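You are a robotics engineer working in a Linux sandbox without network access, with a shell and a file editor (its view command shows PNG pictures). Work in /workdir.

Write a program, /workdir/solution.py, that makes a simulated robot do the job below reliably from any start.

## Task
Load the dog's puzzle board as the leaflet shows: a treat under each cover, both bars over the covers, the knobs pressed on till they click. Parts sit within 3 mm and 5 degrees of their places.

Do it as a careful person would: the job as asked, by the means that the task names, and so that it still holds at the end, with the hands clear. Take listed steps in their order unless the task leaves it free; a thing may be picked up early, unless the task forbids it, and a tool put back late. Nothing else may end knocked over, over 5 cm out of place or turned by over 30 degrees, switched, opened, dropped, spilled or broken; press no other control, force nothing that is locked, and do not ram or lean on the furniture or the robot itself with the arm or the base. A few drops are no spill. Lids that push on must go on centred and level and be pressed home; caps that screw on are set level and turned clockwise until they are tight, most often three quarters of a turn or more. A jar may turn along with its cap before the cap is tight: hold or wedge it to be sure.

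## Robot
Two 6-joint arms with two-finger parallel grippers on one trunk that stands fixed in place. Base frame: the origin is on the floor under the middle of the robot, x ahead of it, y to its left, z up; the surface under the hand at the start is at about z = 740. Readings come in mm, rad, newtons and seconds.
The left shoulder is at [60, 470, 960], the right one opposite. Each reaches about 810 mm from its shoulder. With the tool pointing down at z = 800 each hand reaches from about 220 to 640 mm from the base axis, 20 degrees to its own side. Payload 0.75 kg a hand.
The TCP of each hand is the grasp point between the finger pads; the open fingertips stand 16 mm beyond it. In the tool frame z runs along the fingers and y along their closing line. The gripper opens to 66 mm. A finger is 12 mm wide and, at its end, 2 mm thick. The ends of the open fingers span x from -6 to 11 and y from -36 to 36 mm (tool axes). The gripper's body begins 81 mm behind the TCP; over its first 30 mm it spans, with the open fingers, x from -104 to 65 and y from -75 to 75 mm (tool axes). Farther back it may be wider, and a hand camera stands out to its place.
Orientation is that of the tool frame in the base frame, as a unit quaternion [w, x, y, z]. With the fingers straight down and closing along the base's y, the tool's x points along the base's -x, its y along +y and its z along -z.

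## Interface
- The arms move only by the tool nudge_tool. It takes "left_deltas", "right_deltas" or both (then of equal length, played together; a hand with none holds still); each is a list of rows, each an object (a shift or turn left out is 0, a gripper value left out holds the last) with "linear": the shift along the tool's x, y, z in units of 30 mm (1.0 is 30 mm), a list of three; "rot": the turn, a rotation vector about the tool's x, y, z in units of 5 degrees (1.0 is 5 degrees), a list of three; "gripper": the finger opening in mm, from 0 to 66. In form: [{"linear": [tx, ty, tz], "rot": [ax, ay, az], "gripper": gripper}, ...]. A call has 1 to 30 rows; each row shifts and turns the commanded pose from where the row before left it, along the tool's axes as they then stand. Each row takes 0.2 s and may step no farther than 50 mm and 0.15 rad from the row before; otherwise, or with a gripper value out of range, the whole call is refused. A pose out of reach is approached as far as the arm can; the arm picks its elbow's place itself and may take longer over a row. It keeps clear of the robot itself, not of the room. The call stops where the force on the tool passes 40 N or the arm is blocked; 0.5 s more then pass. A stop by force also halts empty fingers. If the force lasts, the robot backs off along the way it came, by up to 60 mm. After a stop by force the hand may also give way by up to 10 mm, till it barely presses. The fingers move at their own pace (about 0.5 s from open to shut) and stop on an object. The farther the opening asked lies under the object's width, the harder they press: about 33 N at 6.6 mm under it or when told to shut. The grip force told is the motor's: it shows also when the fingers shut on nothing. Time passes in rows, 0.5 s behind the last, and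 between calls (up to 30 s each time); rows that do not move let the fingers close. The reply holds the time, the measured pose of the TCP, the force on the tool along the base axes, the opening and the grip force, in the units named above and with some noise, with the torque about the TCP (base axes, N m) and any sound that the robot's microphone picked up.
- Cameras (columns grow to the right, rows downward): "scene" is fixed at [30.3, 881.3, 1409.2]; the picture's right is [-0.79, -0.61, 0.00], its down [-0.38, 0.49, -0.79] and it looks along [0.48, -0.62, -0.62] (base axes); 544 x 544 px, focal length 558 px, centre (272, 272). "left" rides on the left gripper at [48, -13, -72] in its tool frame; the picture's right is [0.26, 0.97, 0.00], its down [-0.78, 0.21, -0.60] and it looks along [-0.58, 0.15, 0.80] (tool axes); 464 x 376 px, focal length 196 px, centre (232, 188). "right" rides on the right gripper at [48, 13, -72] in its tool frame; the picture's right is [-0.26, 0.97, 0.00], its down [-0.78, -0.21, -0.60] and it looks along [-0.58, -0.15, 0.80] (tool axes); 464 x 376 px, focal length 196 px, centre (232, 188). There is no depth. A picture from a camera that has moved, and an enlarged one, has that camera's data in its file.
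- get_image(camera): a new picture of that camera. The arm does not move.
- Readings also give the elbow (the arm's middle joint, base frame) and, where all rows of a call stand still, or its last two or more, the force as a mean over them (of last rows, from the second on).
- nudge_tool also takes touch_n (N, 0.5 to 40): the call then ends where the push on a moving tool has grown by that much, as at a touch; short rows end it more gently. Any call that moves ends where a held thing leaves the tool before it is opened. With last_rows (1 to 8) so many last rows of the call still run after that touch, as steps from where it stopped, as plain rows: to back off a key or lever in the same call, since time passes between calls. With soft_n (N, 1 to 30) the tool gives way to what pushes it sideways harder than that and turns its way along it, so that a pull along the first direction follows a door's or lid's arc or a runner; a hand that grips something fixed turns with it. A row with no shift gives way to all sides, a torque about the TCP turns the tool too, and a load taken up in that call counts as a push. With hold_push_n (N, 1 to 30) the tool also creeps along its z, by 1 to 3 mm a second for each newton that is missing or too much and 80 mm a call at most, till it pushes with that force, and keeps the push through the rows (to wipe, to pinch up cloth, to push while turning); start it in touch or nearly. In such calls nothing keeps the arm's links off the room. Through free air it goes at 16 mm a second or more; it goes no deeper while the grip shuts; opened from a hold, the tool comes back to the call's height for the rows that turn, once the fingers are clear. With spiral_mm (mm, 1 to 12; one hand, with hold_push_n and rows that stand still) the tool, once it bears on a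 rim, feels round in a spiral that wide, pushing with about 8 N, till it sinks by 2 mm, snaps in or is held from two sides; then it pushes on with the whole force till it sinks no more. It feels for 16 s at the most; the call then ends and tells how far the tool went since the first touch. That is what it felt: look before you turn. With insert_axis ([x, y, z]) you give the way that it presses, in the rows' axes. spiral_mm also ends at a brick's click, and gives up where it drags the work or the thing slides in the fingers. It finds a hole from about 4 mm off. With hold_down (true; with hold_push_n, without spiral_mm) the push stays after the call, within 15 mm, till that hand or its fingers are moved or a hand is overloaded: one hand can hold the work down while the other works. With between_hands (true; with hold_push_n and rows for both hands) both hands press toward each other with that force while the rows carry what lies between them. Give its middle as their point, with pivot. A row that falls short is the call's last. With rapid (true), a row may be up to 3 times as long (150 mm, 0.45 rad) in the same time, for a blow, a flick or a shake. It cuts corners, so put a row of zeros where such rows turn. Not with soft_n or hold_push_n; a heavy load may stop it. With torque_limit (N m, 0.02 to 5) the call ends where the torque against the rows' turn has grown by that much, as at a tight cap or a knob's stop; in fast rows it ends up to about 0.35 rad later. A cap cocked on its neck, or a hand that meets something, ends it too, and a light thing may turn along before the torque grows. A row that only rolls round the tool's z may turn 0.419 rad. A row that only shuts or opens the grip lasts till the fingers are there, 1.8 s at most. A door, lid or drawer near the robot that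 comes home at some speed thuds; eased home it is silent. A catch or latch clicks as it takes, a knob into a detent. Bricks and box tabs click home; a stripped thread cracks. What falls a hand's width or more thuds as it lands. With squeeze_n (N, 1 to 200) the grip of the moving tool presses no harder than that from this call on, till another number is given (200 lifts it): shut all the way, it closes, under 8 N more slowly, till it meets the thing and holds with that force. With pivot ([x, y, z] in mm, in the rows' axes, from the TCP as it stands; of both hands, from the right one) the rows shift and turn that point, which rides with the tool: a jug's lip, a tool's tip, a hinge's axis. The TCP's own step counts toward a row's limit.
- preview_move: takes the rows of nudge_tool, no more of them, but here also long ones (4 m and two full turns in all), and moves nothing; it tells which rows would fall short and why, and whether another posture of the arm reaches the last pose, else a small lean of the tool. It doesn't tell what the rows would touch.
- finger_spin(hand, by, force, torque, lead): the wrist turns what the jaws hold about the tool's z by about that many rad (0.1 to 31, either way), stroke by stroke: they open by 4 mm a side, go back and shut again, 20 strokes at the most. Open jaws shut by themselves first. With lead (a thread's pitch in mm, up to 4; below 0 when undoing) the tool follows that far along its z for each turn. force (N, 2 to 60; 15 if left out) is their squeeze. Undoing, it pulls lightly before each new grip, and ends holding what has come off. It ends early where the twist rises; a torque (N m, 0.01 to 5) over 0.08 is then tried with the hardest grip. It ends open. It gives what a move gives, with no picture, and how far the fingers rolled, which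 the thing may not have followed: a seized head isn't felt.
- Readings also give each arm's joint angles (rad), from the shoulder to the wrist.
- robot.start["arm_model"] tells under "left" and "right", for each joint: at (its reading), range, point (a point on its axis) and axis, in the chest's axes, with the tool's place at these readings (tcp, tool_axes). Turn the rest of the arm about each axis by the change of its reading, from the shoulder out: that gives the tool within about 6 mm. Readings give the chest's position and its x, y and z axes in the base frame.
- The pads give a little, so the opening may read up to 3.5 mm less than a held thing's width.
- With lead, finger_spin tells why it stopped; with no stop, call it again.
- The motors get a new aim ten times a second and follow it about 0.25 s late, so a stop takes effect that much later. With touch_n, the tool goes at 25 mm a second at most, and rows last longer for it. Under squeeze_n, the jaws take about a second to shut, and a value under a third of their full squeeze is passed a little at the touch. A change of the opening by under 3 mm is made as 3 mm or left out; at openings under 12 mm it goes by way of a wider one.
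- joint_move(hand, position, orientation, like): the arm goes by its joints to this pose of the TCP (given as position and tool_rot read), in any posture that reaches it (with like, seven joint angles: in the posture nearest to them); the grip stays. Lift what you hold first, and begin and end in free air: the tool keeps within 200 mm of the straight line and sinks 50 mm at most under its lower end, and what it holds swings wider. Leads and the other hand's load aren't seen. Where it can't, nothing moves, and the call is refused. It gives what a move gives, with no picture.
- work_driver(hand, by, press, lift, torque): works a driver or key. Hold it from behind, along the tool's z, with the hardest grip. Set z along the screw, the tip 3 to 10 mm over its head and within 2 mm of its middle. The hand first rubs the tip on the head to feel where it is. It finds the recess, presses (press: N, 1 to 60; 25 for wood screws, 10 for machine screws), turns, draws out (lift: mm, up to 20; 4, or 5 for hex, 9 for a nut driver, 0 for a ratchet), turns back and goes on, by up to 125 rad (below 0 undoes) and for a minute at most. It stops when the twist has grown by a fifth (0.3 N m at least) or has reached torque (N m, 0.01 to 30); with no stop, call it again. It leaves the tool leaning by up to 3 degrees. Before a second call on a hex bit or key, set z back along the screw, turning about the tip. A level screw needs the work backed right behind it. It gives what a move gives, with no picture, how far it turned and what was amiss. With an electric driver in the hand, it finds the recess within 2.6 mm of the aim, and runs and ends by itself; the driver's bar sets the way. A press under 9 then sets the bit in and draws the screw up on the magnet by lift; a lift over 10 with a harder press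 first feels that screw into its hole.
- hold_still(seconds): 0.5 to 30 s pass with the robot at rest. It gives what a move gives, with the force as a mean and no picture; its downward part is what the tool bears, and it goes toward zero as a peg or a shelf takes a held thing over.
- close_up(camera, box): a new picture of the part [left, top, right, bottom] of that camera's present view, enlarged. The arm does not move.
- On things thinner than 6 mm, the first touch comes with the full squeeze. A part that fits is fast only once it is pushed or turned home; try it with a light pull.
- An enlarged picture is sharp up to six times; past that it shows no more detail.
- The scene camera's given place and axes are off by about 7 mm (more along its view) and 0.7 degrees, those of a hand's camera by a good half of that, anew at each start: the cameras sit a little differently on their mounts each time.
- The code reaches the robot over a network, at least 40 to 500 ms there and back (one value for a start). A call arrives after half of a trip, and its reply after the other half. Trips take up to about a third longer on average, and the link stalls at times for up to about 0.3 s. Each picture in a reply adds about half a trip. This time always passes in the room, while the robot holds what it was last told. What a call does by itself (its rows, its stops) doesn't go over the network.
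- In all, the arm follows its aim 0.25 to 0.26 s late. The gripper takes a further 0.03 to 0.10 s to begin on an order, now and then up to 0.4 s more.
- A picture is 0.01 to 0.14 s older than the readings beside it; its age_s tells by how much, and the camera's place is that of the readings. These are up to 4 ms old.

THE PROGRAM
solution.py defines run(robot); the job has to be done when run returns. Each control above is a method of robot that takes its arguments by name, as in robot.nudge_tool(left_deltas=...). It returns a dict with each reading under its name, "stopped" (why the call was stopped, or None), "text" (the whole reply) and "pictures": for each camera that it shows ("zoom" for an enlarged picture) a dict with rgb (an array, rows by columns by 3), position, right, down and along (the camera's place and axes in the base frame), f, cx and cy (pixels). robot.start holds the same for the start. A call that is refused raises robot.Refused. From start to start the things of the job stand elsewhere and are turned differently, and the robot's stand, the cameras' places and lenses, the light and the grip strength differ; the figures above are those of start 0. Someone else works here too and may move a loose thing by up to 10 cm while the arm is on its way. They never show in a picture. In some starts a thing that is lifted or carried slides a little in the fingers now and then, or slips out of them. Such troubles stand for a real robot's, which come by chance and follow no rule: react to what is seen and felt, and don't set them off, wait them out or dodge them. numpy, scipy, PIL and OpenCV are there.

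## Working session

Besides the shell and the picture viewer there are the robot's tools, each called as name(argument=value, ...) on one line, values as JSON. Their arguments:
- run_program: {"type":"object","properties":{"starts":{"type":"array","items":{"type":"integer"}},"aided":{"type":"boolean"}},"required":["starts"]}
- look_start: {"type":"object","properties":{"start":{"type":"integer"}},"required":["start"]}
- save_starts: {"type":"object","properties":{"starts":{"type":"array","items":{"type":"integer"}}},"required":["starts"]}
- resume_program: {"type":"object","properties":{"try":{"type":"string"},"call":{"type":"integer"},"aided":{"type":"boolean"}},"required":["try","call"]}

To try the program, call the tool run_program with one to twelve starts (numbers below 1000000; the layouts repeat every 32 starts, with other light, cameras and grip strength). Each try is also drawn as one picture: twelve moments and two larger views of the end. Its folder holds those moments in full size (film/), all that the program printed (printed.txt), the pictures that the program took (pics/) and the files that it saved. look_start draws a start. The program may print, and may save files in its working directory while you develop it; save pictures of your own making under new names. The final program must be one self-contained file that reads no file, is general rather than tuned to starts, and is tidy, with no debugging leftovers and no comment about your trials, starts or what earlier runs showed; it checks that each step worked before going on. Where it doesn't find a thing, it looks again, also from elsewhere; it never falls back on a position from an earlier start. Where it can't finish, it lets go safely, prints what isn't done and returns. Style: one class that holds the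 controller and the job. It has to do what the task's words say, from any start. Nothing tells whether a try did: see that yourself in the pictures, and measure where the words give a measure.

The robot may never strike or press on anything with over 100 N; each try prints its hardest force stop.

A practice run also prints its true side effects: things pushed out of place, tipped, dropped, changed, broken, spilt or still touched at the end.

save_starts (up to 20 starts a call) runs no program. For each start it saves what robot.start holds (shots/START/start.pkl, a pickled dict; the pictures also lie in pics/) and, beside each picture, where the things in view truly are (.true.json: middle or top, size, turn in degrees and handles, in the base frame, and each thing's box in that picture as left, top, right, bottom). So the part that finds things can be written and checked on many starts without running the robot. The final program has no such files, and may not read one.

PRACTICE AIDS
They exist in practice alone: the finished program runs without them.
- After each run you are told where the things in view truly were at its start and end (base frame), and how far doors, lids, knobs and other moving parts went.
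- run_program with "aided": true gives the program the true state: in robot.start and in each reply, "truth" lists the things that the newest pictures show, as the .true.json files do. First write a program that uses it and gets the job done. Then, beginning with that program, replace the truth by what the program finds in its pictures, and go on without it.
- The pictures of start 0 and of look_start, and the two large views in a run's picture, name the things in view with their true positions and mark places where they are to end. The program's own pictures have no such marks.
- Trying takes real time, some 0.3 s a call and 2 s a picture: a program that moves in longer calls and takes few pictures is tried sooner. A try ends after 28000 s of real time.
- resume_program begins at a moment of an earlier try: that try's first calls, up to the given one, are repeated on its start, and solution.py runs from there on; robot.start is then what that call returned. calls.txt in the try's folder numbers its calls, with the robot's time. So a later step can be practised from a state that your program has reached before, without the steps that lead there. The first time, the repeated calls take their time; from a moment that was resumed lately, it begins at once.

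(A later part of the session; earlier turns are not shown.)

```bash
cd /workdir && awk '/^\[225\] CENTRE/,/^\[31[0-9]\] APPROACH/' runs/031_start37/log.txt | grep -vE "glide|refit board" | cut -c1-150; awk '/APPROACH triangle/,/^\[554\] SETBACK/' runs/031_start39/log.txt | grep -vE "glide" | cut -c1-170
```

```text
[225] CENTRE [-46.0  46.0] [-2.5  2.6  0.2  0.0  0.0 -0.5]
      [228] grip 6 -> 5.8 0.0 moved [-0.8  1.0 -2.9]
      [230] trim [ 0.4 -0.0 -7.9 -0.0  0.2  0.5] -> [ 0.5 -0.1 -2.1 -0.1  0.1  0.1] F [-0.0  0.0  2.0]
      [231] trim [ 0.5 -0.1 -9.0 -0.1  0.1  0.1] -> [ 1.3 -1.6  1.2 -0.8 -0.1 -0.4] F [-2.0  3.0  2.0]
      [232] trim [ 1.3 -1.6 -7.8 -0.8 -0.1 -0.4] -> [ 1.4 -1.0  1.9 -0.8 -0.3  0.4] F [-4.0  5.0  1.0]
      [233] trim [ 1.4 -1.0  0.0 -0.8 -0.3  0.4] -> [-0.3  0.9  0.2 -0.3  0.2  0.1] F [-1.0  2.0  1.0]
      [234] trim [-0.3  0.9 -8.9 -0.3  0.2  0.1] -> [-1.7  2.2 -3.7 -0.1  0.5 -0.3] F [0.0 1.0 1.0]
      [235] trim [ 2.0  1.6  0.1  0.4 -0.5  0.3] -> [ 0.7 -0.9  0.9 -0.2 -0.2 -0.1] F [-2.0  3.0  1.0]
      [236] trim [ 1.1 -0.2  0.0 -0.0 -0.3  0.0] -> [0.0 0.4 0.5 0.1 0.0 0.1] F [-2.0  4.0  1.0]
      [237] trim [ 0.4  0.2  0.0  0.1 -0.1  0.1] -> [ 0.2  0.2  0.1  0.0 -0.0  0.1] F [-1.0  2.0  2.0]
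      [240] grip 66 -> 65.8 0.0 moved [0.5 0.1 0.3]
   [243] refit treat True score 0.89 share 1.78 n2 moved [-3.2  2.3  0.4 -0.0 -0.0  2.4] z 7.8
   RESULT treat [-3.2  2.3  0.4 -0.0 -0.0  2.4] 0.89
[243] CENTRE [-46.0  46.0] [-3.2  2.3  0.4 -0.0 -0.0  2.4]
      [245] grip 6 -> 5.0 0.1 moved [-0.3  0.8 -1.6]
      [247] trim [-0.1 -0.4 -8.3  0.0 -0.2  0.3] -> [-0.1  0.4 -2.4  0.2 -0.1 -0.2] F [ 1.0 -1.0  1.0]
      [248] trim [-0.1  0.4 -9.5  0.2 -0.1 -0.2] -> [ 1.9 -2.5  3.5 -0.8 -0.7  0.1] F [-2.0  3.0  2.0]
      [249] trim [ 1.9 -2.5 -6.0 -0.8 -0.7  0.1] -> [-0.1  0.5  1.0 -0.2 -0.3  0.1] F [-1.0  0.0  1.0]
      [250] trim [ -0.1   0.5 -10.0  -0.2  -0.3   0.1] -> [-1.4  0.9 -4.2 -0.1  0.1  0.1] F [-0.0 -1.0  1.0]
      [251] trim [ 1.8  2.1  0.0  0.6 -0.5 -1.7] -> [ 0.2  0.2  0.4  0.1 -0.1 -0.4] F [-1.0 -0.0  0.0]
      [252] trim [ 0.7  0.8  0.0  0.2 -0.2 -0.7] -> [ 0.8 -0.8  0.9 -0.2 -0.2  0.2] F [0.0 0.0 1.0]
      [253] trim [ 0.8 -0.3 -0.0 -0.1 -0.2 -0.1] -> [ 0.1 -0.0  0.4 -0.0 -0.0  0.1] F [-2.0  3.0  6.0]
      [256] grip 66 -> 65.9 0.1 moved [0.3 0.3 0.4]
   [259] refit treat True score 0.91 share 1.83 n1 moved [-4.0  1.6  0.3 -0.0 -0.0  1.9] z 7.9
   RESULT treat [-4.0  1.6  0.3 -0.0 -0.0  1.9] 0.91
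[259] CENTRE [-46.0  46.0] [-4.0  1.6  0.3 -0.0 -0.0  1.9]
      [261] grip 6 -> 5.4 0.0 moved [-0.4  0.5 -1.7]
      [263] trim [ 1.6 -1.3 -8.4 -0.0  0.1  0.4] -> [ 1.0 -2.1  0.9 -0.5  0.2  0.0] F [-2.0  4.0  2.0]
      [264] trim [ 1.0 -2.1 -8.0 -0.5  0.2  0.0] -> [-1.0  1.0 -2.0  0.3  0.6 -0.3] F [ 0.0 -0.0  3.0]
      [265] trim [ -1.0   1.0 -10.0   0.3   0.6  -0.3] -> [ 1.8 -0.4  3.3 -0.3 -0.1  0.4] F [-4.0  5.0  1.0]
      [266] trim [ 1.8 -0.4  3.3 -0.3 -0.1  0.4] -> [-0.4 -0.9  2.1 -0.5  0.4 -0.2] F [ 0.0 -0.0 -2.0]
      [267] trim [-0.4 -0.9 -8.9 -0.5  0.4 -0.2] -> [-1.4  1.9 -3.9  0.2  0.5  0.1] F [-1.0  1.0  2.0]
      [268] trim [ 1.4  2.7  0.1  0.7 -0.3 -1.3] -> [ 0.4  0.2  0.9  0.0 -0.1 -0.0] F [-0.0  1.0  1.0]
      [269] trim [ 0.7  1.0  0.0  0.3 -0.2 -0.4] -> [ 1.6 -2.3  0.4 -0.8 -0.6 -0.0] F [-4.0  5.0  1.0]
      [270] trim [ 1.3 -1.3 -0.0 -0.3 -0.3 -0.1] -> [-1.2  0.9  0.1  0.2  0.3  0.3] F [0.0 2.0 1.0]
      [271] trim [-0.4  0.3 -0.0  0.1  0.1  0.1] -> [-0.3  0.2  0.2  0.0  0.1 -0.3] F [ 2.0 -1.0  8.0]
      [274] grip 66 -> 65.4 0.1 moved [ 0.5 -0.1 -0.0]
   [277] refit treat True score 0.91 share 1.83 n1 moved [-3.7  1.5  0.3  0.0 -0.0  6.3] z 7.8
   RESULT treat [-3.7  1.5  0.3  0.0 -0.0  6.3] 0.91
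[277] CENTRE [-46.0  46.0] [-3.7  1.5  0.3  0.0 -0.0  6.3]
      [279] grip 6 -> 7.0 0.1 moved [ 0.1 -0.1 -0.5]
      [281] trim [ 2.5  0.1 -7.9 -0.2 -0.2  0.4] -> [ 0.7 -0.9  0.5 -0.6  0.2  0.0] F [-1.0  1.0  2.0]
      [282] trim [ 0.7 -0.9 -7.7 -0.6  0.2  0.0] -> [ 0.7 -1.0 -0.6 -0.8  0.1  0.0] F [-1.0  2.0  1.0]
      [283] trim [ 0.7 -1.0 -8.2 -0.8  0.1  0.0] -> [-1.2 -1.1  0.6 -1.0  0.4  0.1] F [-2.0  4.0  1.0]
      [284] trim [-1.2 -1.1  0.0 -1.0  0.4  0.1] -> [ 0.2  2.1  0.3 -0.1  0.1 -0.1] F [ 0.0 -1.0  1.0]
      [285] trim [ 0.2  2.1  0.0 -0.1  0.1 -0.1] -> [-0.5 -0.9  0.4 -0.9  0.3  0.2] F [-1.0  1.0 -1.0]
      [286] trim [-0.5 -0.9 -9.7 -0.9  0.3  0.2] -> [-1.1  0.4 -2.9 -0.2 -0.1 -0.1] F [0.0 0.0 1.0]
      [287] trim [ 1.3  2.5  0.1  0.7 -0.2 -4.4] -> [ 0.1  0.2  0.5  0.2 -0.1 -0.4] F [ 1.0 -1.0  2.0]
      [288] trim [ 0.4  0.9  0.0  0.2 -0.1 -1.6] -> [ 1.2 -2.2  0.2 -0.6 -0.4  0.0] F [-4.0  4.0  3.0]
      [289] trim [ 1.0 -1.3 -0.0 -0.3 -0.2 -0.4] -> [-1.5  1.7  0.1  0.5  0.3  0.0] F [-0.0  0.0  5.0]
      [290] trim [-0.7  0.8  0.0  0.2  0.2 -0.1] -> [-0.5  0.3  0.2  0.1  0.1 -0.1] F [-0.0  1.0  4.0]
      [291] trim [-0.6  0.4  0.0  0.1  0.1 -0.1] -> [-0.4  0.3  0.1  0.1  0.1 -0.1] F [ 1.0 -1.0  4.0]
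      [292] trim [-0.4  0.3  0.0  0.1  0.1 -0.1] -> [ 0.7 -1.1 -0.2 -0.2 -0.3  0.2] F [-1.0  2.0  3.0]
      [295] grip 66 -> 65.9 0.0 moved [-0.6 -1.5  0.2]
   [298] refit treat True score 0.84 share 1.67 n2 moved [ 0.5  2.3  0.2  0.0  0.0 -3.7] z 7.8
   RESULT treat [ 0.5  2.3  0.2  0.0  0.0 -3.7] 0.84
[298] CENTRE [-46.0  46.0] [ 0.5  2.3  0.2  0.0  0.0 -3.7]
      [300] grip 6 -> 6.9 0.1 moved [-1.1  1.3 -3.2]
      [302] trim [  3.0  -0.8 -10.9  -0.4  -0.4  -0.0] -> [-0.1 -1.3 -1.2 -0.7  0.1  0.1] F [-1.0  2.0  1.0]
      [303] trim [-0.1 -1.3 -6.0 -0.7  0.1  0.1] -> [-0.8  0.9 -0.6 -0.2  0.3 -0.3] F [-1.0  2.0  2.0]
      [304] trim [-0.8  0.9 -6.7 -0.2  0.3 -0.3] -> [-0.1  0.6 -1.5 -0.4  0.1  0.3] F [ 1.0 -1.0  1.0]
      [305] trim [-0.1  0.6 -1.5 -0.4  0.1  0.3] -> [-0.3 -0.4  0.6 -0.7  0.2  0.0] F [-0.0  0.0  2.0]
      [306] trim [ -0.3  -0.4 -10.4  -0.7   0.2   0.0] -> [ 0.5 -0.5 -2.0 -0.5 -0.5  0.1] F [-3.0  3.0  7.0]
      [307] trim [ 1.6 -0.5 -0.0 -0.1 -0.4  2.6] -> [-0.4  1.4 -0.0  0.4  0.1 -0.0] F [-1.0 -0.0  7.0]
      [308] trim [ 0.2  0.8 -0.0  0.2 -0.1  0.7] -> [-0.2  0.2  0.1  0.0  0.1 -0.4] F [-1.0 -1.0  7.0]
      [309] trim [-0.1  0.4  0.0  0.1  0.0 -0.0] -> [-0.1  0.1 -0.0  0.0  0.0 -0.0] F [ 0.0 -1.0  7.0]
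      [312] grip 66 -> 65.9 0.0 moved [ 1.3 -0.6 -0.2]
   [315] refit treat True score 0.89 share 1.78 n1 moved [-1.0 -1.2  0.4 -0.0 -0.0 -0.7] z 7.9
   RESULT treat [-1.0 -1.2  0.4 -0.0 -0.0 -0.7] 0.89
[315] APPROACH treat right at [ 704.0 -423.4  742.2] 52 tilt 0 lean 25 gap 39 t 665.4
[487] APPROACH triangle cover left at [687.2 246.8 741.7] 56 tilt 0 lean 25 gap 36 t 947.6
      [489] grip 36 -> 35.7 0.0 moved [-2.0  0.5 -3.2]
   [490] refit triangle cover True score 0.99 share 1.09 n1 moved [ 0.2 -0.2 -0.2 -0.2  0.0 -0.0] z -0.0
   [492] refit triangle cover True score 0.97 share 1.12 n1 moved [-0.1 -0.1 -0.6 -0.3 -0.1 -0.0] z -0.6
      [493] trim [ 1.6  0.2 -9.3  0.1 -0.9 -0.2] -> [ 1.4 -1.6  4.1 -0.6 -0.9  0.2] F [-8.0  3.0  1.0]
      [494] trim [ 1.4 -1.6 -7.3 -0.6 -0.9  0.2] -> [-1.5  0.8 -3.2  0.4 -0.1 -0.1] F [ 0.0 -1.0  2.0]
      [495] trim [ -1.5   0.8 -10.5   0.4  -0.1  -0.1] -> [ 0.8 -1.2  2.6 -0.3 -0.7  0.0] F [-5.0  1.0  1.0]
   arrived [ 2.0  0.9  1.9 -0.0  0.8  0.0]
      [496] trim [ 0.8 -1.2  2.6 -0.3 -0.7  0.0] -> [-0.3  0.3  0.2  0.3 -0.4 -0.1] F [ 4.0 -1.0 -2.0]
      [497] grip 0 -> 12.6 33.1 moved [ 0.3 -0.1  1.0]
   [499] gauge  triangle cover 0.96 [-0.7 -0.3  0.2  0.1  0.1  0.3] 0.97 [-1.1 -0.2  0.6  0.3  1.2  0.1]
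[499] FIT triangle cover left [ 46.0 -46.0  30.0] lean 25
   [501] gauge  triangle cover 0.96 [-0.0 -0.1 -0.2  0.0 -0.0 -0.5] 0.96 [ 0.0 -0.1 -0.2  0.0 -0.3 -0.4]
   [501] refit board True score 0.88 share 0.43 n2 moved [ 1.4 -1.0 -0.7 -0.0  0.1 -0.2] z -0.7
   [503] gauge  triangle cover 0.97 [ 0.1 -0.2 -0.3  0.4  0.0 -0.5] 0.95 [ 0.8 -0.2 -0.3  0.5 -3.2  0.4]
   [503] refit board True score 0.88 share 0.34 n2 moved [ 0.1  0.0 -0.3 -0.1 -0.0 -0.1] z -1.1
      [504] trim [ 0.7 -1.5 -9.1 -0.2 -0.2 -0.0] -> [ 1.6 -3.7  5.3 -0.9 -0.7 -0.1] F [-4.0  6.0  0.0]
      [505] trim [ 1.6 -3.7  5.3 -0.9 -0.7 -0.1] -> [-0.7  1.2 -1.1  0.5 -0.1  0.1] F [ 2.0 -4.0 -2.0]
      [506] trim [-0.7  1.2  0.0  0.5 -0.1  0.1] -> [-1.1  1.3 -1.1  0.6 -0.1 -0.1] F [ 4.0 -6.0 -2.0]
      [507] trim [-1.1  1.3  0.0  0.6 -0.1 -0.1] -> [ 1.0 -2.0  1.3 -0.3 -0.5  0.4] F [-0.0 -2.0 -2.0]
      [508] trim [ 1.0 -2.0  0.0 -0.3 -0.5  0.4] -> [-1.0  1.9 -2.1  0.8 -0.2 -0.3] F [ 3.0 -5.0 -2.0]
      [509] trim [-1.0  1.9 -3.1  0.8 -0.2 -0.3] -> [ 0.2 -2.4  0.8 -0.3 -0.5 -0.0] F [-2.0  3.0  1.0]
      [510] trim [ 0.2 -2.4  0.0 -0.3 -0.5 -0.0] -> [ 0.4  1.3  0.1  0.6 -0.5 -0.0] F [0.0 1.0 2.0]
      [511] trim [ 0.4  1.3  0.0  0.6 -0.5 -0.0] -> [ 0.6 -0.7  1.1  0.0 -0.5  0.1] F [-2.0  2.0  0.0]
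      [512] trim [  0.6  -0.7 -11.0   0.0  -0.5   0.1] -> [-2.5  2.9 -9.6  1.0  0.1  0.0] F [-2.0  4.0  7.0]
   [513] TEXT  | the left tool went since the first touch: [-2.6, 2.3, -5.9]
   [514] PUSH 8 moved [-2.8  2.5 -6.0] clicked None
   letgo triangle cover [-0.2 -1.1  3.7 -2.1 -0.3  0.8]
      [516] grip 28 -> 27.6 0.1 moved [-0.8  1.0 -0.3]
      [519] grip 66 -> 65.8 0.0 moved [-0.0  0.0 -0.1]
   [520] refit board True score 0.81 share 0.58 n2 moved [ 0.1  0.0 -0.6  0.0  0.3 -0.0] z -0.6
   [522] refit board True score 0.79 share 0.70 n2 moved [-0.6  0.5 -0.4  0.1  0.1  0.7] z -0.4
   [522] refit triangle cover True score 0.92 share 1.83 n1 moved [  0.2  -5.0   6.1 -10.2  -3.0  -3.6] z 35.6
   RESULT triangle cover [  0.2  -5.0   6.1 -10.2  -3.0  -3.6] 0.92
[522] SETBACK the triangle cover does not sit right
[522] APPROACH triangle cover right at [397.2 -58.0 777.1] -1 tilt 11 lean 5 gap 36 t 1017.8
      [525] grip 36 -> 35.7 0.0 moved [-0.2  0.5  0.2]
   [526] refit triangle cover True score 0.93 share 0.98 n1 moved [-1.0 -0.6  2.0 -0.3  0.0 -0.7] z 37.6
   [528] refit triangle cover True score 0.91 share 0.77 n1 moved [ 0.2 -0.1 -0.6  0.4  1.0 -0.4] z 37.1
      [529] trim [ 5.9  4.5  8.5  1.1  0.2 -0.6] -> [ 2.3  0.6  1.6 -0.0 -0.2 -0.4] F [-3.0 -5.0  0.0]
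      [530] trim [ 2.3  0.6 -8.5 -0.0 -0.2 -0.4] -> [-2.7 -2.0 -4.9 -0.4  0.8  0.1] F [-2.0 -3.0 -0.0]
      [531] trim [ -2.7  -2.0 -10.9  -0.4   0.8   0.1] -> [ 0.6 -0.2  0.2  0.3 -0.3  0.1] F [-1.0 -2.0  1.0]
      [532] trim [  0.6  -0.2 -10.8   0.3  -0.3   0.1] -> [-1.6 -1.3 -1.8  0.2  0.1 -0.1] F [0.0 0.0 1.0]
      [533] trim [-1.6 -1.3 -1.8  0.2  0.1 -0.1] -> [ 1.2  2.7  3.0  1.4 -0.7  0.1] F [-3.0 -5.0  0.0]
   arrived [ 2.2 -1.1  3.3  0.9  1.2 -0.2]
      [534] trim [ 1.2  2.7  3.0  1.4 -0.7  0.1] -> [ 1.0 -0.5 -0.3  0.5 -0.5  0.1] F [ 2.0  1.0 -1.0]
      [535] grip 0 -> 12.6 33.1 moved [0.6 0.0 0.8]
   [537] gauge  triangle cover 0.85 [-1.1 -0.3  0.1  0.3 -0.5 -0.5] 0.85 [-1.3 -0.3  0.7  0.4 -0.3 -0.7]
[537] FIT triangle cover right [ 46.0 -46.0  30.0] lean 4
   [539] gauge  triangle cover 0.85 [ 0.5  0.3  0.0 -0.4  0.2  0.1] 0.85 [-0.9  0.0  1.9 -0.2  4.7  0.4]
   [539] refit board True score 0.80 share 0.34 n2 moved [ 0.4  0.2 -0.5 -0.0 -0.0  0.2] z -0.5
   [541] gauge  triangle cover 0.95 [ 0.6  0.1 -0.0 -0.3  0.4  0.8] 0.94 [-0.0 -0.0  0.6 -0.1  2.6  1.0]
   [541] refit board True score 0.81 share 0.30 n2 moved [ 0.2  0.1 -0.2 -0.0  0.0  0.0] z -0.7
      [542] trim [ 4.0  3.2 -6.4  0.1 -0.3 -0.3] -> [2.0 2.3 3.6 0.2 0.0 0.1] F [-4.0 -3.0  0.0]
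      [543] trim [2.0 2.3 3.6 0.2 0.0 0.1] -> [-0.4  0.1  2.2 -0.3  0.7 -0.3] F [-1.0 -0.0 -3.0]
      [544] trim [ -0.4   0.1 -10.8  -0.3   0.7  -0.3] -> [-2.3 -3.3 -9.5 -1.1  1.0  0.5] F [-5.0 -7.0  8.0]
   [545] TEXT stopped in row 12 (right hand): it sank and bears again, or is held from two sides | the right tool went since the first touch: [-2.9, -2.2, -5.3]
   [546] PUSH 8 moved [-2.7 -2.4 -5.1] clicked None
   letgo triangle cover [-0.3  0.9  4.4  1.1 -1.0 -0.8]
      [548] grip 28 -> 27.6 0.0 moved [ 2.2 -0.6  0.2]
      [551] grip 66 -> 65.5 0.1 moved [ 0.5 -0.3  0.1]
   [552] refit board True score 0.76 share 0.53 n2 moved [ 0.0  0.1 -0.9  0.2  0.2 -0.5] z -0.9
   [554] refit board True score 0.80 share 1.04 n2 moved [-0.3  0.7 -1.0  0.1  0.1 -0.1] z -1.0
   [554] refit triangle cover True score 0.93 share 1.86 n1 moved [ 3.4  2.9  7.3  4.8 -7.3 -1.8] z 36.1
   RESULT triangle cover [ 3.4  2.9  7.3  4.8 -7.3 -1.8] 0.93
[554] SETBACK the triangle cover does not sit right
[554] APPROACH triangle cover right at [400.2 -49.2 777.7] -0 tilt 9 lean 10 gap 36 t 1086.0
      [556] grip 36 -> 35.3 0.0 moved [-0.1 -0.1  0.1]
   [557] refit triangle cover True score 0.77 share 0.86 n2 moved [-0.5 -1.6  1.7 -2.9 -2.1  0.2] z 37.6
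   [559] refit triangle cover True score 0.76 share 0.74 n2 moved [ 0.4  2.0 -2.3  3.2 -1.6 -0.2] z 35.5
      [560] trim [-0.4  2.4  0.0  3.5 -1.7  0.4] -> [ 0.3  1.5  0.6  0.3 -0.1 -0.0] F [ 3.0  5.0 -1.0]
      [561] trim [ 0.3  1.5 -9.3  0.3 -0.1 -0.0] -> [-0.8  0.4 -0.8 -0.1 -0.2  0.3] F [-0.0  0.0  2.0]
      [562] trim [-0.8  0.4 -9.7 -0.1 -0.2  0.3] -> [ 0.5  0.1  1.6  0.3 -0.6 -0.2] F [-1.0 -2.0  2.0]
      [563] trim [ 0.5  0.1 -8.1  0.3 -0.6 -0.2] -> [-0.1 -0.4 -1.6  0.2 -0.6 -0.3] F [-1.0 -0.0  2.0]
      [564] trim [-0.1 -0.4 -1.6  0.2 -0.6 -0.3] -> [ 0.6  0.3  0.7  0.4 -0.8 -0.1] F [-2.0 -2.0 -0.0]
   arrived [ 0.6  0.3  0.5 -0.5  0.8  0.0]
      [565] grip 0 -> 12.6 33.0 moved [ 1.3 -0.8  0.1]
   [567] gauge  triangle cover 0.99 [ 0.4 -0.0 -0.2  0.0  0.0 -0.6] 0.99 [ 1.0 -0.0 -0.4 -0.0 -1.7 -0.6]
[567] FIT triangle cover right [ 46.0 -46.0  30.0] lean 9
   [569] gauge  triangle cover 0.91 [ 0.1  0.2 -0.4  0.2  0.0 -0.2] 0.91 [ 0.4  0.2 -1.1  0.0 -0.7 -0.2]
   [569] refit board True score 0.92 share 0.57 n1 moved [-0.6 -0.6 -0.6  0.1  0.1  0.4] z -0.6
   [571] gauge  triangle cover 0.77 [ 0.5  0.2 -0.4  0.0  0.4 -0.4] 0.78 [ 0.4  0.2 -0.6 -0.1  1.3 -0.6]
   [571] refit board True score 0.98 share 0.42 n1 moved [ 0.4 -0.2 -0.4  0.0  0.0 -0.0] z -1.0
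      [572] trim [-0.0  2.4 -6.6  0.5  0.0 -0.0] -> [ 1.9 -0.6 -1.2  0.1 -0.5 -0.3] F [-1.0 -1.0  1.0]
      [573] trim [ 1.9 -0.6  0.0  0.1 -0.5 -0.3] -> [-0.1  0.1  0.9  0.2 -0.0  0.1] F [-1.0 -1.0  2.0]
      [574] trim [-0.1  0.1 -6.6  0.2 -0.0  0.1] -> [-0.1 -0.6 -1.0  0.2 -0.1 -0.1] F [-4.0 -6.0  4.0]
      [575] trim [ 0.0  0.0 -7.7 -0.0  0.0  0.0] -> [ 0.2 -0.1 -0.8  0.2 -0.1 -0.0] F [-3.0 -3.0  5.0]
   letgo triangle cover [-0.0  0.6  0.8 -0.4  0.2  0.1]
      [577] grip 28 -> 27.6 0.0 moved [ 0.5  0.7 -0.1]
      [580] grip 66 -> 65.5 0.1 moved [-0.0  0.3 -0.2]
   [581] refit board True score 0.91 share 1.14 n1 moved [ 0.0  0.5 -1.0  0.1  0.2 -0.4] z -1.0
   [583] refit board True score 0.89 share 0.68 n1 moved [ 0.1 -0.3 -0.5  0.0  0.2  0.1] z -0.5
   [583] refit triangle cover True score 0.98 share 1.97 n1 moved [ 0.4  0.5  1.2  1.5 -2.3 -0.1] z 30.5
   RESULT triangle cover [ 0.4  0.5  1.2  1.5 -2.3 -0.1] 0.98
[583] APPROACH bar right at [ 489.3 -191.6  742.3] -179 tilt 1 lean 10 gap 54 t 1128.2
      [585] grip 54 -> 53.5 0.0 moved [-0.8  0.4 -0.6]
   [586] refit bar True score 0.96 share 0.97 n1 moved [-0.7  1.0  0.1  0.1 -0.4  0.1] z 0.9
   [588] refit bar True score 0.99 share 1.00 n1 moved [-0.5 -0.0 -1.0 -0.3  0.2 -0.0] z -0.1
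      [589] trim [  0.7  -0.4 -10.1   0.4  -0.2   0.1] -> [ 2.1  1.5  1.9  1.0 -0.6  0.0] F [-3.0 -2.0  2.0]
      [590] trim [ 2.1  1.5 -8.1  1.0 -0.6  0.0] -> [-1.6  0.1 -2.2  0.2  0.1  0.1] F [0.0 0.0 2.0]
      [591] trim [-1.6  0.1 -2.2  0.2  0.1  0.1] -> [-0.8  0.8  0.0  0.3 -0.2  0.1] F [-0.0  1.0  1.0]
   arrived [-0.8 -0.8  0.2  0.3  0.2  0.1]
      [592] grip 0 -> 31.5 33.0 moved [-0.5  0.1 -0.3]
   [594] gauge  bar 0.88 [ 0.0 -0.2  0.2 -0.6 -0.6  0.2] 0.92 [-0.2 -0.6  1.3 -0.6 -1.0  0.1]
[594] FIT bar right [-5.0 46.0 44.0] lean 9
   [596] gauge  bar 0.91 [-0.0 -0.0  0.2 -0.5 -0.0  0.2] 0.87 [ 0.2 -0.3  1.0 -0.5 -0.4 -0.0]
   [596] refit board True score 0.98 share 0.55 n1 moved [-0.3  0.3 -0.9  0.0  0.0  0.1] z -0.9
   [598] gauge  bar 0.92 [-0.0 -0.2  0.1 -0.5 -0.2 -0.1] 0.92 [-0.5 -0.3  0.7 -0.4 -0.3 -0.1]
   [598] refit board True score 0.98 share 0.47 n1 moved [ 0.1  0.1  0.1 -0.0  0.0  0.1] z -0.8
      [599] trim [ 1.3  0.8 -4.2 -0.2  0.1  0.1] -> [ 2.0  0.8 -0.7 -0.1 -0.0  0.0] F [-3.0 -6.0  0.0]
      [600] trim [ 2.0  0.8  0.0 -0.1 -0.0  0.0] -> [-0.5  1.0  0.3  0.1  0.6 -0.2] F [-3.0 -6.0 -1.0]
      [601] trim [-0.5  1.0  0.0  0.1  0.6 -0.2] -> [-0.4 -2.4  0.4 -0.7  0.6 -0.3] F [2.0 2.0 1.0]
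      [602] trim [-0.4 -2.4  0.0 -0.7  0.6 -0.3] -> [0.1 1.9 0.1 0.3 0.4 0.2] F [ 0.0 -1.0 -1.0]
      [603] trim [0.1 1.9 0.0 0.3 0.4 0.2] -> [ 1.5  0.4  0.6 -0.1  0.1 -0.0] F [-1.0 -6.0 -0.0]
      [604] trim [ 1.5  0.4  0.0 -0.1  0.1 -0.0] -> [-0.8 -0.7  0.8 -0.4  0.7 -0.1] F [-0.0  0.0  0.0]
      [605] trim [-0.8 -0.7  0.0 -0.4  0.7 -0.1] -> [ 0.4  1.4  2.8 -0.0  0.4  0.4] F [ 1.0  1.0 -1.0]
      [606] trim [ 0.4  1.4  5.0 -0.0  0.4  0.4] -> [ 0.6 -1.7 -6.1 -0.8  0.4 -0.3] F [ 2.0  6.0 -2.0]
      [607] trim [ 0.6 -1.7 -9.2 -0.8  0.4 -0.3] -> [-2.2 -0.9 -3.5 -0.4  1.1 -0.2] F [0.0 1.0 1.0]
      [608] trim [ -2.2  -0.9 -10.4  -0.4   1.1  -0.2] -> [1.3 0.6 3.3 0.0 0.1 0.3] F [-1.0 -4.0  0.0]
      [609] trim [ 0.0  0.0 -8.7  0.0  0.0 -0.0] -> [-0.2  0.6  1.2  0.3 -0.1  0.3] F [-1.0 -4.0  2.0]
      [610] trim [ 0.0  0.0 -7.6  0.0  0.0 -0.0] -> [-0.1 -0.3 -0.6  0.1 -0.1 -0.3] F [-1.0 -3.0  0.0]
   letgo bar [ 1.1  0.8  0.6  0.5 -0.1 -0.3]
      [612] grip 46 -> 46.5 0.1 moved [ 0.4  0.5 -0.8]
      [615] grip 66 -> 66.1 0.0 moved [ 0.4 -0.0  4.3]
   [616] refit board True score 0.93 share 1.17 n1 moved [-0.5 -0.1 -0.1 -0.1  0.0 -0.3] z -0.1
   [618] refit board True score 0.90 share 0.84 n1 moved [ 0.0 -0.0 -0.2 -0.0  0.1  0.0] z -0.2
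   [618] refit bar True score 0.87 share 1.86 n2 moved [ 1.4  1.9 -1.0  1.6 -0.1 -0.1] z 42.7
   RESULT bar [ 1.4  1.9 -1.0  1.6 -0.1 -0.1] 0.87
[618] APPROACH bar right at [ 422.0 -309.0  742.8] -176 tilt 1 lean 5 gap 54 t 1180.7
      [620] grip 54 -> 53.9 0.2 moved [-0.7 -0.5 -1.8]
   [621] refit bar True score 0.96 share 1.02 n1 moved [-0.5  0.1 -0.4  0.1 -0.1 -0.1] z 0.9
   [623] refit bar True score 0.98 share 1.01 n1 moved [-0.3 -0.1 -0.8 -0.0  0.2 -0.0] z 0.1
      [624] trim [  0.5  -0.2 -10.0   0.2  -0.5   0.0] -> [ 1.0 -0.1  0.1  0.2 -0.3  0.0] F [2.0 0.0 1.0]
      [625] trim [ 1.0 -0.1 -9.9  0.2 -0.3  0.0] -> [ 2.0  0.7  1.0  0.4 -0.6  0.1] F [-2.0 -1.0  1.0]
   arrived [ 1.8 -0.5  1.3  0.4  0.6  0.1]
      [626] grip 0 -> 31.1 32.8 moved [ 1.2 -0.5 -0.2]
   [628] gauge  bar 0.94 [-0.0 -0.1  0.3 -0.7 -0.3 -0.0] 0.92 [-0.6 -0.4  1.2 -0.6 -0.7 -0.1]
[628] FIT bar right [  5.0 -46.0  44.0] lean 6
   [631] gauge  bar 0.79 [ 0.0  0.1  0.1  0.1 -0.2 -0.0] 0.81 [ 0.6  0.2 -0.2  0.0 -0.3  0.0]
   [631] refit board True score 0.83 share 0.28 n2 moved [-0.6 -0.3 -0.7 -0.0 -0.0  0.0] z -0.7
   [633] gauge  bar 0.74 [ 0.0 -0.0  0.2  0.1 -0.2 -0.0] 0.78 [ 0.4 -0.3  0.8 -0.0 -0.6 -0.2]
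   [633] refit board True score 0.80 share 0.23 n2 moved [-0.2  0.1 -0.4  0.0 -0.0  0.1] z -1.0
      [634] trim [ 0.5  1.1 -8.6  0.1 -0.1  0.1] -> [ 0.6 -0.5 -0.7  0.3 -0.2 -0.2] F [1.0 1.0 0.0]
      [635] trim [ 0.6 -0.5  0.0  0.3 -0.2 -0.2] -> [ 0.8 -0.3  0.8  0.3 -0.2 -0.2] F [1.0 0.0 2.0]
      [636] trim [ 0.8 -0.3  0.0  0.3 -0.2 -0.2] -> [-1.0 -0.4  0.6  0.2  0.2  0.4] F [-0.0  1.0  0.0]
      [637] trim [-1.0 -0.4  0.0  0.2  0.2  0.4] -> [ 2.3  1.7  2.2  0.9 -0.6 -0.3] F [1.0 0.0 1.0]
      [638] trim [ 2.3  1.7  3.5  0.9 -0.6 -0.3] -> [-0.7  0.6  0.9  0.5  0.3  0.1] F [ 2.0  3.0 -2.0]
      [639] trim [-0.7  0.6  0.0  0.5  0.3  0.1] -> [-0.2 -1.0 -0.8  0.0  0.2 -0.1] F [ 2.0  3.0 -3.0]
      [640] trim [-0.2 -1.0  0.0  0.0  0.2 -0.1] -> [-0.3  0.5 -0.3  0.4  0.2  0.2] F [ 1.0  2.0 -3.0]
      [641] trim [ -0.3   0.5 -10.3   0.4   0.2   0.2] -> [-0.4 -0.9 -0.1  0.3 -0.1 -0.1] F [-2.0 -3.0 -1.0]
      [642] trim [  0.0   0.0 -10.4   0.0  -0.0  -0.0] -> [ 0.3  0.3 -1.9  0.3 -0.2  0.1] F [-1.0  0.0  1.0]
      [643] trim [ 0.0  0.0 -6.2  0.0 -0.0  0.0] -> [ 0.1 -0.3  1.9  0.1 -0.1 -0.1] F [-2.0 -3.0 -1.0]
      [644] trim [ 0.0  0.0 -4.3 -0.0  0.0 -0.0] -> [ 0.7  0.6 -1.0  0.3 -0.2  0.0] F [-1.0 -3.0  2.0]
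   letgo bar [-0.7  0.4  1.0 -0.9  0.6  0.0]
      [646] grip 46 -> 46.2 0.2 moved [ 0.4 -0.1  0.1]
      [649] grip 66 -> 66.1 0.1 moved [ 0.6 -0.1 -0.2]
   [650] refit board True score 0.92 share 1.01 n1 moved [ 1.2 -0.1 -0.5  0.1 -0.1 -0.3] z -0.5
   [652] refit board True score 0.94 share 0.77 n1 moved [-0.4  0.1 -0.1  0.0  0.1  0.0] z -0.1
   [652] refit bar True score 0.92 share 2.02 n1 moved [-1.1  0.5 -1.2 -0.7 -0.5  0.2] z 42.7
   RESULT bar [-1.1  0.5 -1.2 -0.7 -0.5  0.2] 0.92
[652] APPROACH knob left at [504.4 304.0 742.0] 0 tilt 0 lean 0 gap 52 t 1242.2
      [655] grip 52 -> 51.8 0.0 moved [-0.1  0.0 -0.5]
   [656] refit knob True score 1.00 share 1.37 n1 moved [ 0.2  0.2  0.1  0.0 -0.0 -0.1] z 0.6
   [658] refit knob False score 0.00 share 0.00 n2 moved [ 0.0  0.0  0.0 -0.0 -0.0 -0.0] z 0.6
[658] SETBACK the knob is not where it was
[658] SEARCH knob [504.7 304.2 742.1] 0
      [660] grip 66 -> 65.8 0.1 moved [ 0.1 -0.1 -0.1]
   FOUND knob (array([416.8, 306.8, 742.4]), 0, 0)
[665] APPROACH knob left at [416.8 306.8 742.4] -0 tilt 0 lean 0 gap 52 t 1270.7
      [667] grip 52 -> 51.8 0.1 moved [-1.1  0.4 -1.3]
   [668] refit knob True score 1.00 share 1.37 n1 moved [-1.8 -1.0 -0.1  0.1 -0.0 -0.6] z 0.8
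   [670] refit knob True score 1.00 share 1.48 n1 moved [-0.2  0.1 -1.2  0.2 -0.2  0.7] z -0.4
      [671] trim [ 1.3  0.4 -3.9  0.2 -0.3  0.9] -> [-0.0  0.7  0.2  0.3  0.0  0.2] F [ 1.0 -0.0  2.0]
      [672] trim [-0.0  0.7 -8.9  0.3  0.0  0.2] -> [ 0.8 -1.1  0.6 -0.2 -0.3 -0.4] F [-2.0  0.0  1.0]
      [673] trim [ 0.8 -1.1 -8.6 -0.2 -0.3 -0.4] -> [ 0.9  0.8 -0.5  0.3 -0.4 -0.0] F [ 1.0 -0.0  2.0]
      [674] trim [ 0.9  0.8 -9.1  0.3 -0.4 -0.0] -> [ 0.5 -0.1  0.5 -0.1 -0.2  0.0] F [0.0 0.0 2.0]
   arrived [ 0.4  0.3  0.5 -0.2  0.1  0.0]
      [675] grip 0 -> 28.7 33.1 moved [-0.1  0.1 -0.3]
   [677] gauge  knob 1.00 [-0.5 -0.5  1.3  0.1 -1.0  0.3] 1.00 [-1.9 -0.2  3.6  0.1  3.5  0.2]
[677] FIT knob left [-116.0   46.0   58.0] lean 1
   [679] gauge  knob 0.98 [-0.1 -0.1  0.2 -0.1 -0.1 -0.2] 0.98 [-0.6 -0.1  0.9 -0.1  1.6 -0.4]
   [679] refit board True score 0.98 share 0.65 n1 moved [-0.7 -0.6 -0.5 -0.1  0.1  0.0] z -0.5
   [681] gauge  knob 1.00 [-0.1 -0.2  0.3 -0.0 -0.1 -0.3] 1.00 [ 0.0 -0.1  0.2 -0.1 -1.3  1.2]
   [681] refit board True score 0.98 share 0.59 n1 moved [ 0.4 -0.0 -0.2 -0.1  0.0  0.0] z -0.7
      [682] trim [  1.9   0.7 -10.8   0.0  -0.0   0.1] -> [ 1.3 -0.0 -0.5 -0.3  0.1 -0.3] F [ 1.0 -2.0  1.0]
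      [683] trim [ 1.3 -0.0  0.0 -0.3  0.1 -0.3] -> [ 0.8 -1.5  3.1 -0.8  0.2  0.1] F [0.0 2.0 1.0]
      [684] trim [ 0.8 -1.5  3.1 -0.8  0.2  0.1] -> [-0.5 -1.7  2.8 -0.8  0.5 -0.0] F [-0.0  0.0 -3.0]
      [685] trim [-0.5 -1.7  2.8 -0.8  0.5 -0.0] -> [-0.0  1.5 -1.4  0.1  0.3 -0.1] F [ 0.0 -3.0 -2.0]
      [686] trim [-0.0  1.5  0.0  0.1  0.3 -0.1] -> [-1.3 -0.7 -0.1 -0.4  0.6  0.4] F [ 2.0 -4.0 -2.0]
      [687] trim [-1.3 -0.7  0.0 -0.4  0.6  0.4] -> [ 1.2 -0.4 -0.6 -0.3 -0.0 -0.4] F [ 1.0 -1.0 -2.0]
      [688] trim [ 1.2 -0.4  0.0 -0.3 -0.0 -0.4] -> [-0.9  0.2 -0.1 -0.2  0.5  0.2] F [-0.0 -0.0 -1.0]
      [689] trim [-0.9  0.2 -9.4 -0.2  0.5  0.2] -> [ 0.0  1.6 -2.2 -0.1  0.2  0.0] F [0.0 1.0 9.0]
      [690] trim [ 0.0  0.0 -5.8  0.0 -0.0 -0.0] -> [-0.2  0.5 -5.4  0.2 -0.1 -0.2] F [-1.0  2.0  9.0]
   [691] TEXT stopped in row 12 (left hand): it sank and bears again, or is held from two sides | the left tool went since the first touch: [-0.1, 2.4, -12.3] | heard: sn
   [692] PUSH 18 moved [ -0.1   2.0 -12.7] clicked True
   letgo knob [ 0.2  0.1 -1.5  0.2 -0.4  0.3]
      [694] grip 44 -> 43.8 0.0 moved [ 0.4 -1.0  0.8]
      [697] grip 66 -> 65.8 0.0 moved [-0.0 -0.1  0.0]
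   [698] refit board True score 0.93 share 0.65 n1 moved [-0.3  0.0 -0.5 -0.1  0.0  0.2] z -0.5
   [700] refit board True score 0.90 share 0.85 n1 moved [ 0.4  0.1 -0.4 -0.1  0.1 -0.2] z -0.4
   [700] refit knob True score 0.85 share 2.32 n2 moved [-0.2 -1.0  0.6 -3.8  0.5  0.5] z 58.3
   RESULT knob [-0.2 -1.0  0.6 -3.8  0.5  0.5] 0.85
[700] APPROACH knob left at [618.7 317.2 741.6] 1 tilt 0 lean 25 gap 52 t 1332.1
      [702] grip 52 -> 51.8 0.1 moved [ 0.2  0.8 -0.7]
   [703] refit knob True score 1.00 share 1.44 n1 moved [ 1.7 -0.4 -0.7  0.1 -0.2 -0.5] z -0.6
   [705] refit knob True score 1.00 share 1.43 n1 moved [ 0.1 -0.3 -1.6 -0.0 -0.2  2.5] z -2.2
      [706] trim [-0.8  0.0 -3.3 -0.1 -0.3  2.7] -> [-0.2 -0.1 -0.7  0.4  0.3  0.1] F [ 2.0 -1.0  1.0]
      [707] trim [-0.2 -0.1 -9.2  0.4  0.3  0.1] -> [ 0.6  0.8  0.2  0.4  0.2 -0.2] F [0.0 0.0 1.0]
      [708] trim [ 0.6  0.8 -9.1  0.4  0.2 -0.2] -> [ 1.2 -0.1  2.0  0.0  0.3  0.3] F [ 2.0 -0.0  1.0]
      [709] trim [ 1.2 -0.1 -7.1  0.0  0.3  0.3] -> [1.2 0.5 0.7 0.3 0.4 0.2] F [-0.0  0.0  2.0]
   arrived [ 1.5 -0.0  0.0  0.4 -0.3 -0.0]
      [710] grip 0 -> 28.7 33.3 moved [ 0.4 -0.3  0.0]
   [712] gauge  knob 1.00 [-0.2 -0.1  1.3 -0.1  0.3  0.6] 1.00 [-0.9 -0.1  2.1 -0.0  6.1 -0.3]
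[712] FIT knob left [116.0 -46.0  58.0] lean 26
   [714] gauge  knob 1.00 [-0.2 -0.0  0.6 -0.0  0.5  0.2] 1.00 [-0.7 -0.1  0.8  0.0  5.7 -0.3]
   [714] refit board True score 1.00 share 0.20 n1 moved [ 0.8  0.8 -0.0 -0.0 -0.0  0.1] z -0.0
   [716] gauge  knob 1.00 [-0.1 -0.0  0.6 -0.0  0.5 -0.0] 0.98 [-0.6 -0.0  0.7  0.1  5.3 -0.5]
   [716] refit board True score 0.98 share 0.20 n1 moved [-0.6  0.1 -0.0 -0.0 -0.0 -0.0] z -0.0
      [717] trim [-0.1 -0.2 -6.7 -0.5  0.2  0.6] -> [ 0.1 -0.5  0.3 -0.2 -0.2 -0.3] F [-1.0  1.0  2.0]
      [718] trim [ 0.1 -0.5 -7.8 -0.2 -0.2 -0.3] -> [-0.0 -0.2  1.2 -0.6 -0.7 -0.3] F [-7.0  9.0  2.0]
      [719] trim [ 0.0  0.0 -6.6 -0.0 -0.0  0.0] -> [-0.5  0.5 -4.0  0.1  0.1 -0.0] F [-1.0  3.0  4.0]
      [720] trim [ 0.0  0.0 -4.0  0.0  0.0 -0.0] -> [-0.2  0.0  0.5 -0.1 -0.1  0.1] F [-6.0  7.0  4.0]
   [721] TEXT  | the left tool went since the first touch: [-1.0, 3.7, -1.6]
   [722] PUSH 18 moved [-1.2  4.1 -0.7] clicked False
   letgo knob [-2.7  1.0 -1.0  0.7 -1.5 -0.2]
      [724] grip 44 -> 43.8 0.1 moved [ 0.6  1.5 -0.1]
      [727] grip 66 -> 65.5 0.0 moved [ 0.3 -0.4  2.0]
   [728] refit board True score 0.97 share 0.42 n1 moved [ 0.7  0.9 -0.2 -0.0  0.1  0.4] z -0.2
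   [730] refit board True score 0.90 share 0.40 n1 moved [-0.2 -0.0 -0.4 -0.1  0.1  0.1] z -0.4
   [730] refit knob True score 1.00 share 2.89 n1 moved [-1.1 -1.2  0.0 -2.4  2.1  4.1] z 57.5
   RESULT knob [-1.1 -1.2  0.0 -2.4  2.1  4.1] 1.00
      [733] grip 0 -> 0.0 24.7 moved [ 0.5 -0.3  0.0]
   [734] refit board True score 0.77 share 0.28 n2 moved [-0.2 -0.2 -0.2  0.1  0.1  0.2] z -0.2
      [735] trim [ 0.4 -2.1 -9.2  0.0 -0.5 -0.2] -> [ 1.2  0.6  3.4  0.6 -0.6  0.3] F [2.0 3.0 1.0]
      [736] trim [ 1.2  0.6 -7.5  0.6 -0.6  0.3] -> [-0.7 -0.3 -4.9  0.4 -0.0 -0.5] F [1.0 2.0 2.0]
      [737] trim [-0.7 -0.3 -6.2  0.4 -0.0 -0.5] -> [ 0.9  0.4 -0.5  0.6 -0.4  0.4] F [1.0 1.0 1.0]
      [738] trim [ 0.9  0.4 -6.7  0.6 -0.4  0.4] -> [ 1.1  2.0  3.0  1.1 -0.9 -0.2] F [-3.0 -3.0  1.0]
      [739] trim [ 1.1  2.0  3.0  1.1 -0.9 -0.2] -> [-3.3 -1.9 -4.0 -0.1 -0.2  0.2] F [ 2.0  1.0 -1.0]
      [740] trim [-3.3 -1.9 -4.0 -0.1 -0.2  0.2] -> [ 1.9  1.1  2.3  1.1 -0.8  0.2] F [ 7.0  7.0 -1.0]
      [741] trim [ 1.9  1.1  0.0  1.1 -0.8  0.2] -> [-0.4 -1.2 -0.6  0.1 -0.6 -0.2] F [ 5.0  4.0 -1.0]
      [742] trim [-0.4 -1.2  0.0  0.1 -0.6 -0.2] -> [ 0.1  1.4  0.6  0.9 -0.4  0.2] F [ 6.0  5.0 -1.0]
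      [743] trim [ 0.1  1.4  0.0  0.9 -0.4  0.2] -> [ 1.2  0.0 -0.4  0.6 -0.6 -0.1] F [ 3.0  2.0 -1.0]
      [744] trim [ 1.2  0.0  0.0  0.6 -0.6 -0.1] -> [-1.3 -0.3 -0.6  0.5  0.1 -0.0] F [4.0 4.0 1.0]
      [745] trim [-1.3 -0.3  0.0  0.5  0.1 -0.0] -> [ 1.6 -0.7 -0.3  0.4 -0.7  0.0] F [ 2.0  2.0 -1.0]
      [746] trim [ 1.6 -0.7 -3.9  0.4 -0.7  0.0] -> [-0.8  0.8  2.0  1.0 -0.2 -0.0] F [-6.0 -6.0  1.0]
   [747] TEXT  | heard: snap
   [748] PUSH 30 moved [-0.7 -0.4 -0.3] clicked True
      [751] grip 66 -> 65.5 0.0 moved [0.3 0.5 0.2]
   [752] refit board True score 0.91 share 0.35 n1 moved [ 0.1  0.4 -0.4  0.0  0.1 -0.2] z -0.4
   [754] refit board True score 0.95 share 0.55 n1 moved [-0.3 -0.5 -0.3  0.1  0.1  0.4] z -0.3
   [754] refit knob True score 1.00 share 2.73 n1 moved [-0.4 -1.7  0.6 -3.3  0.4 -1.2] z 58.1
   RESULT knob [-0.4 -1.7  0.6 -3.3  0.4 -1.2] 1.00
```

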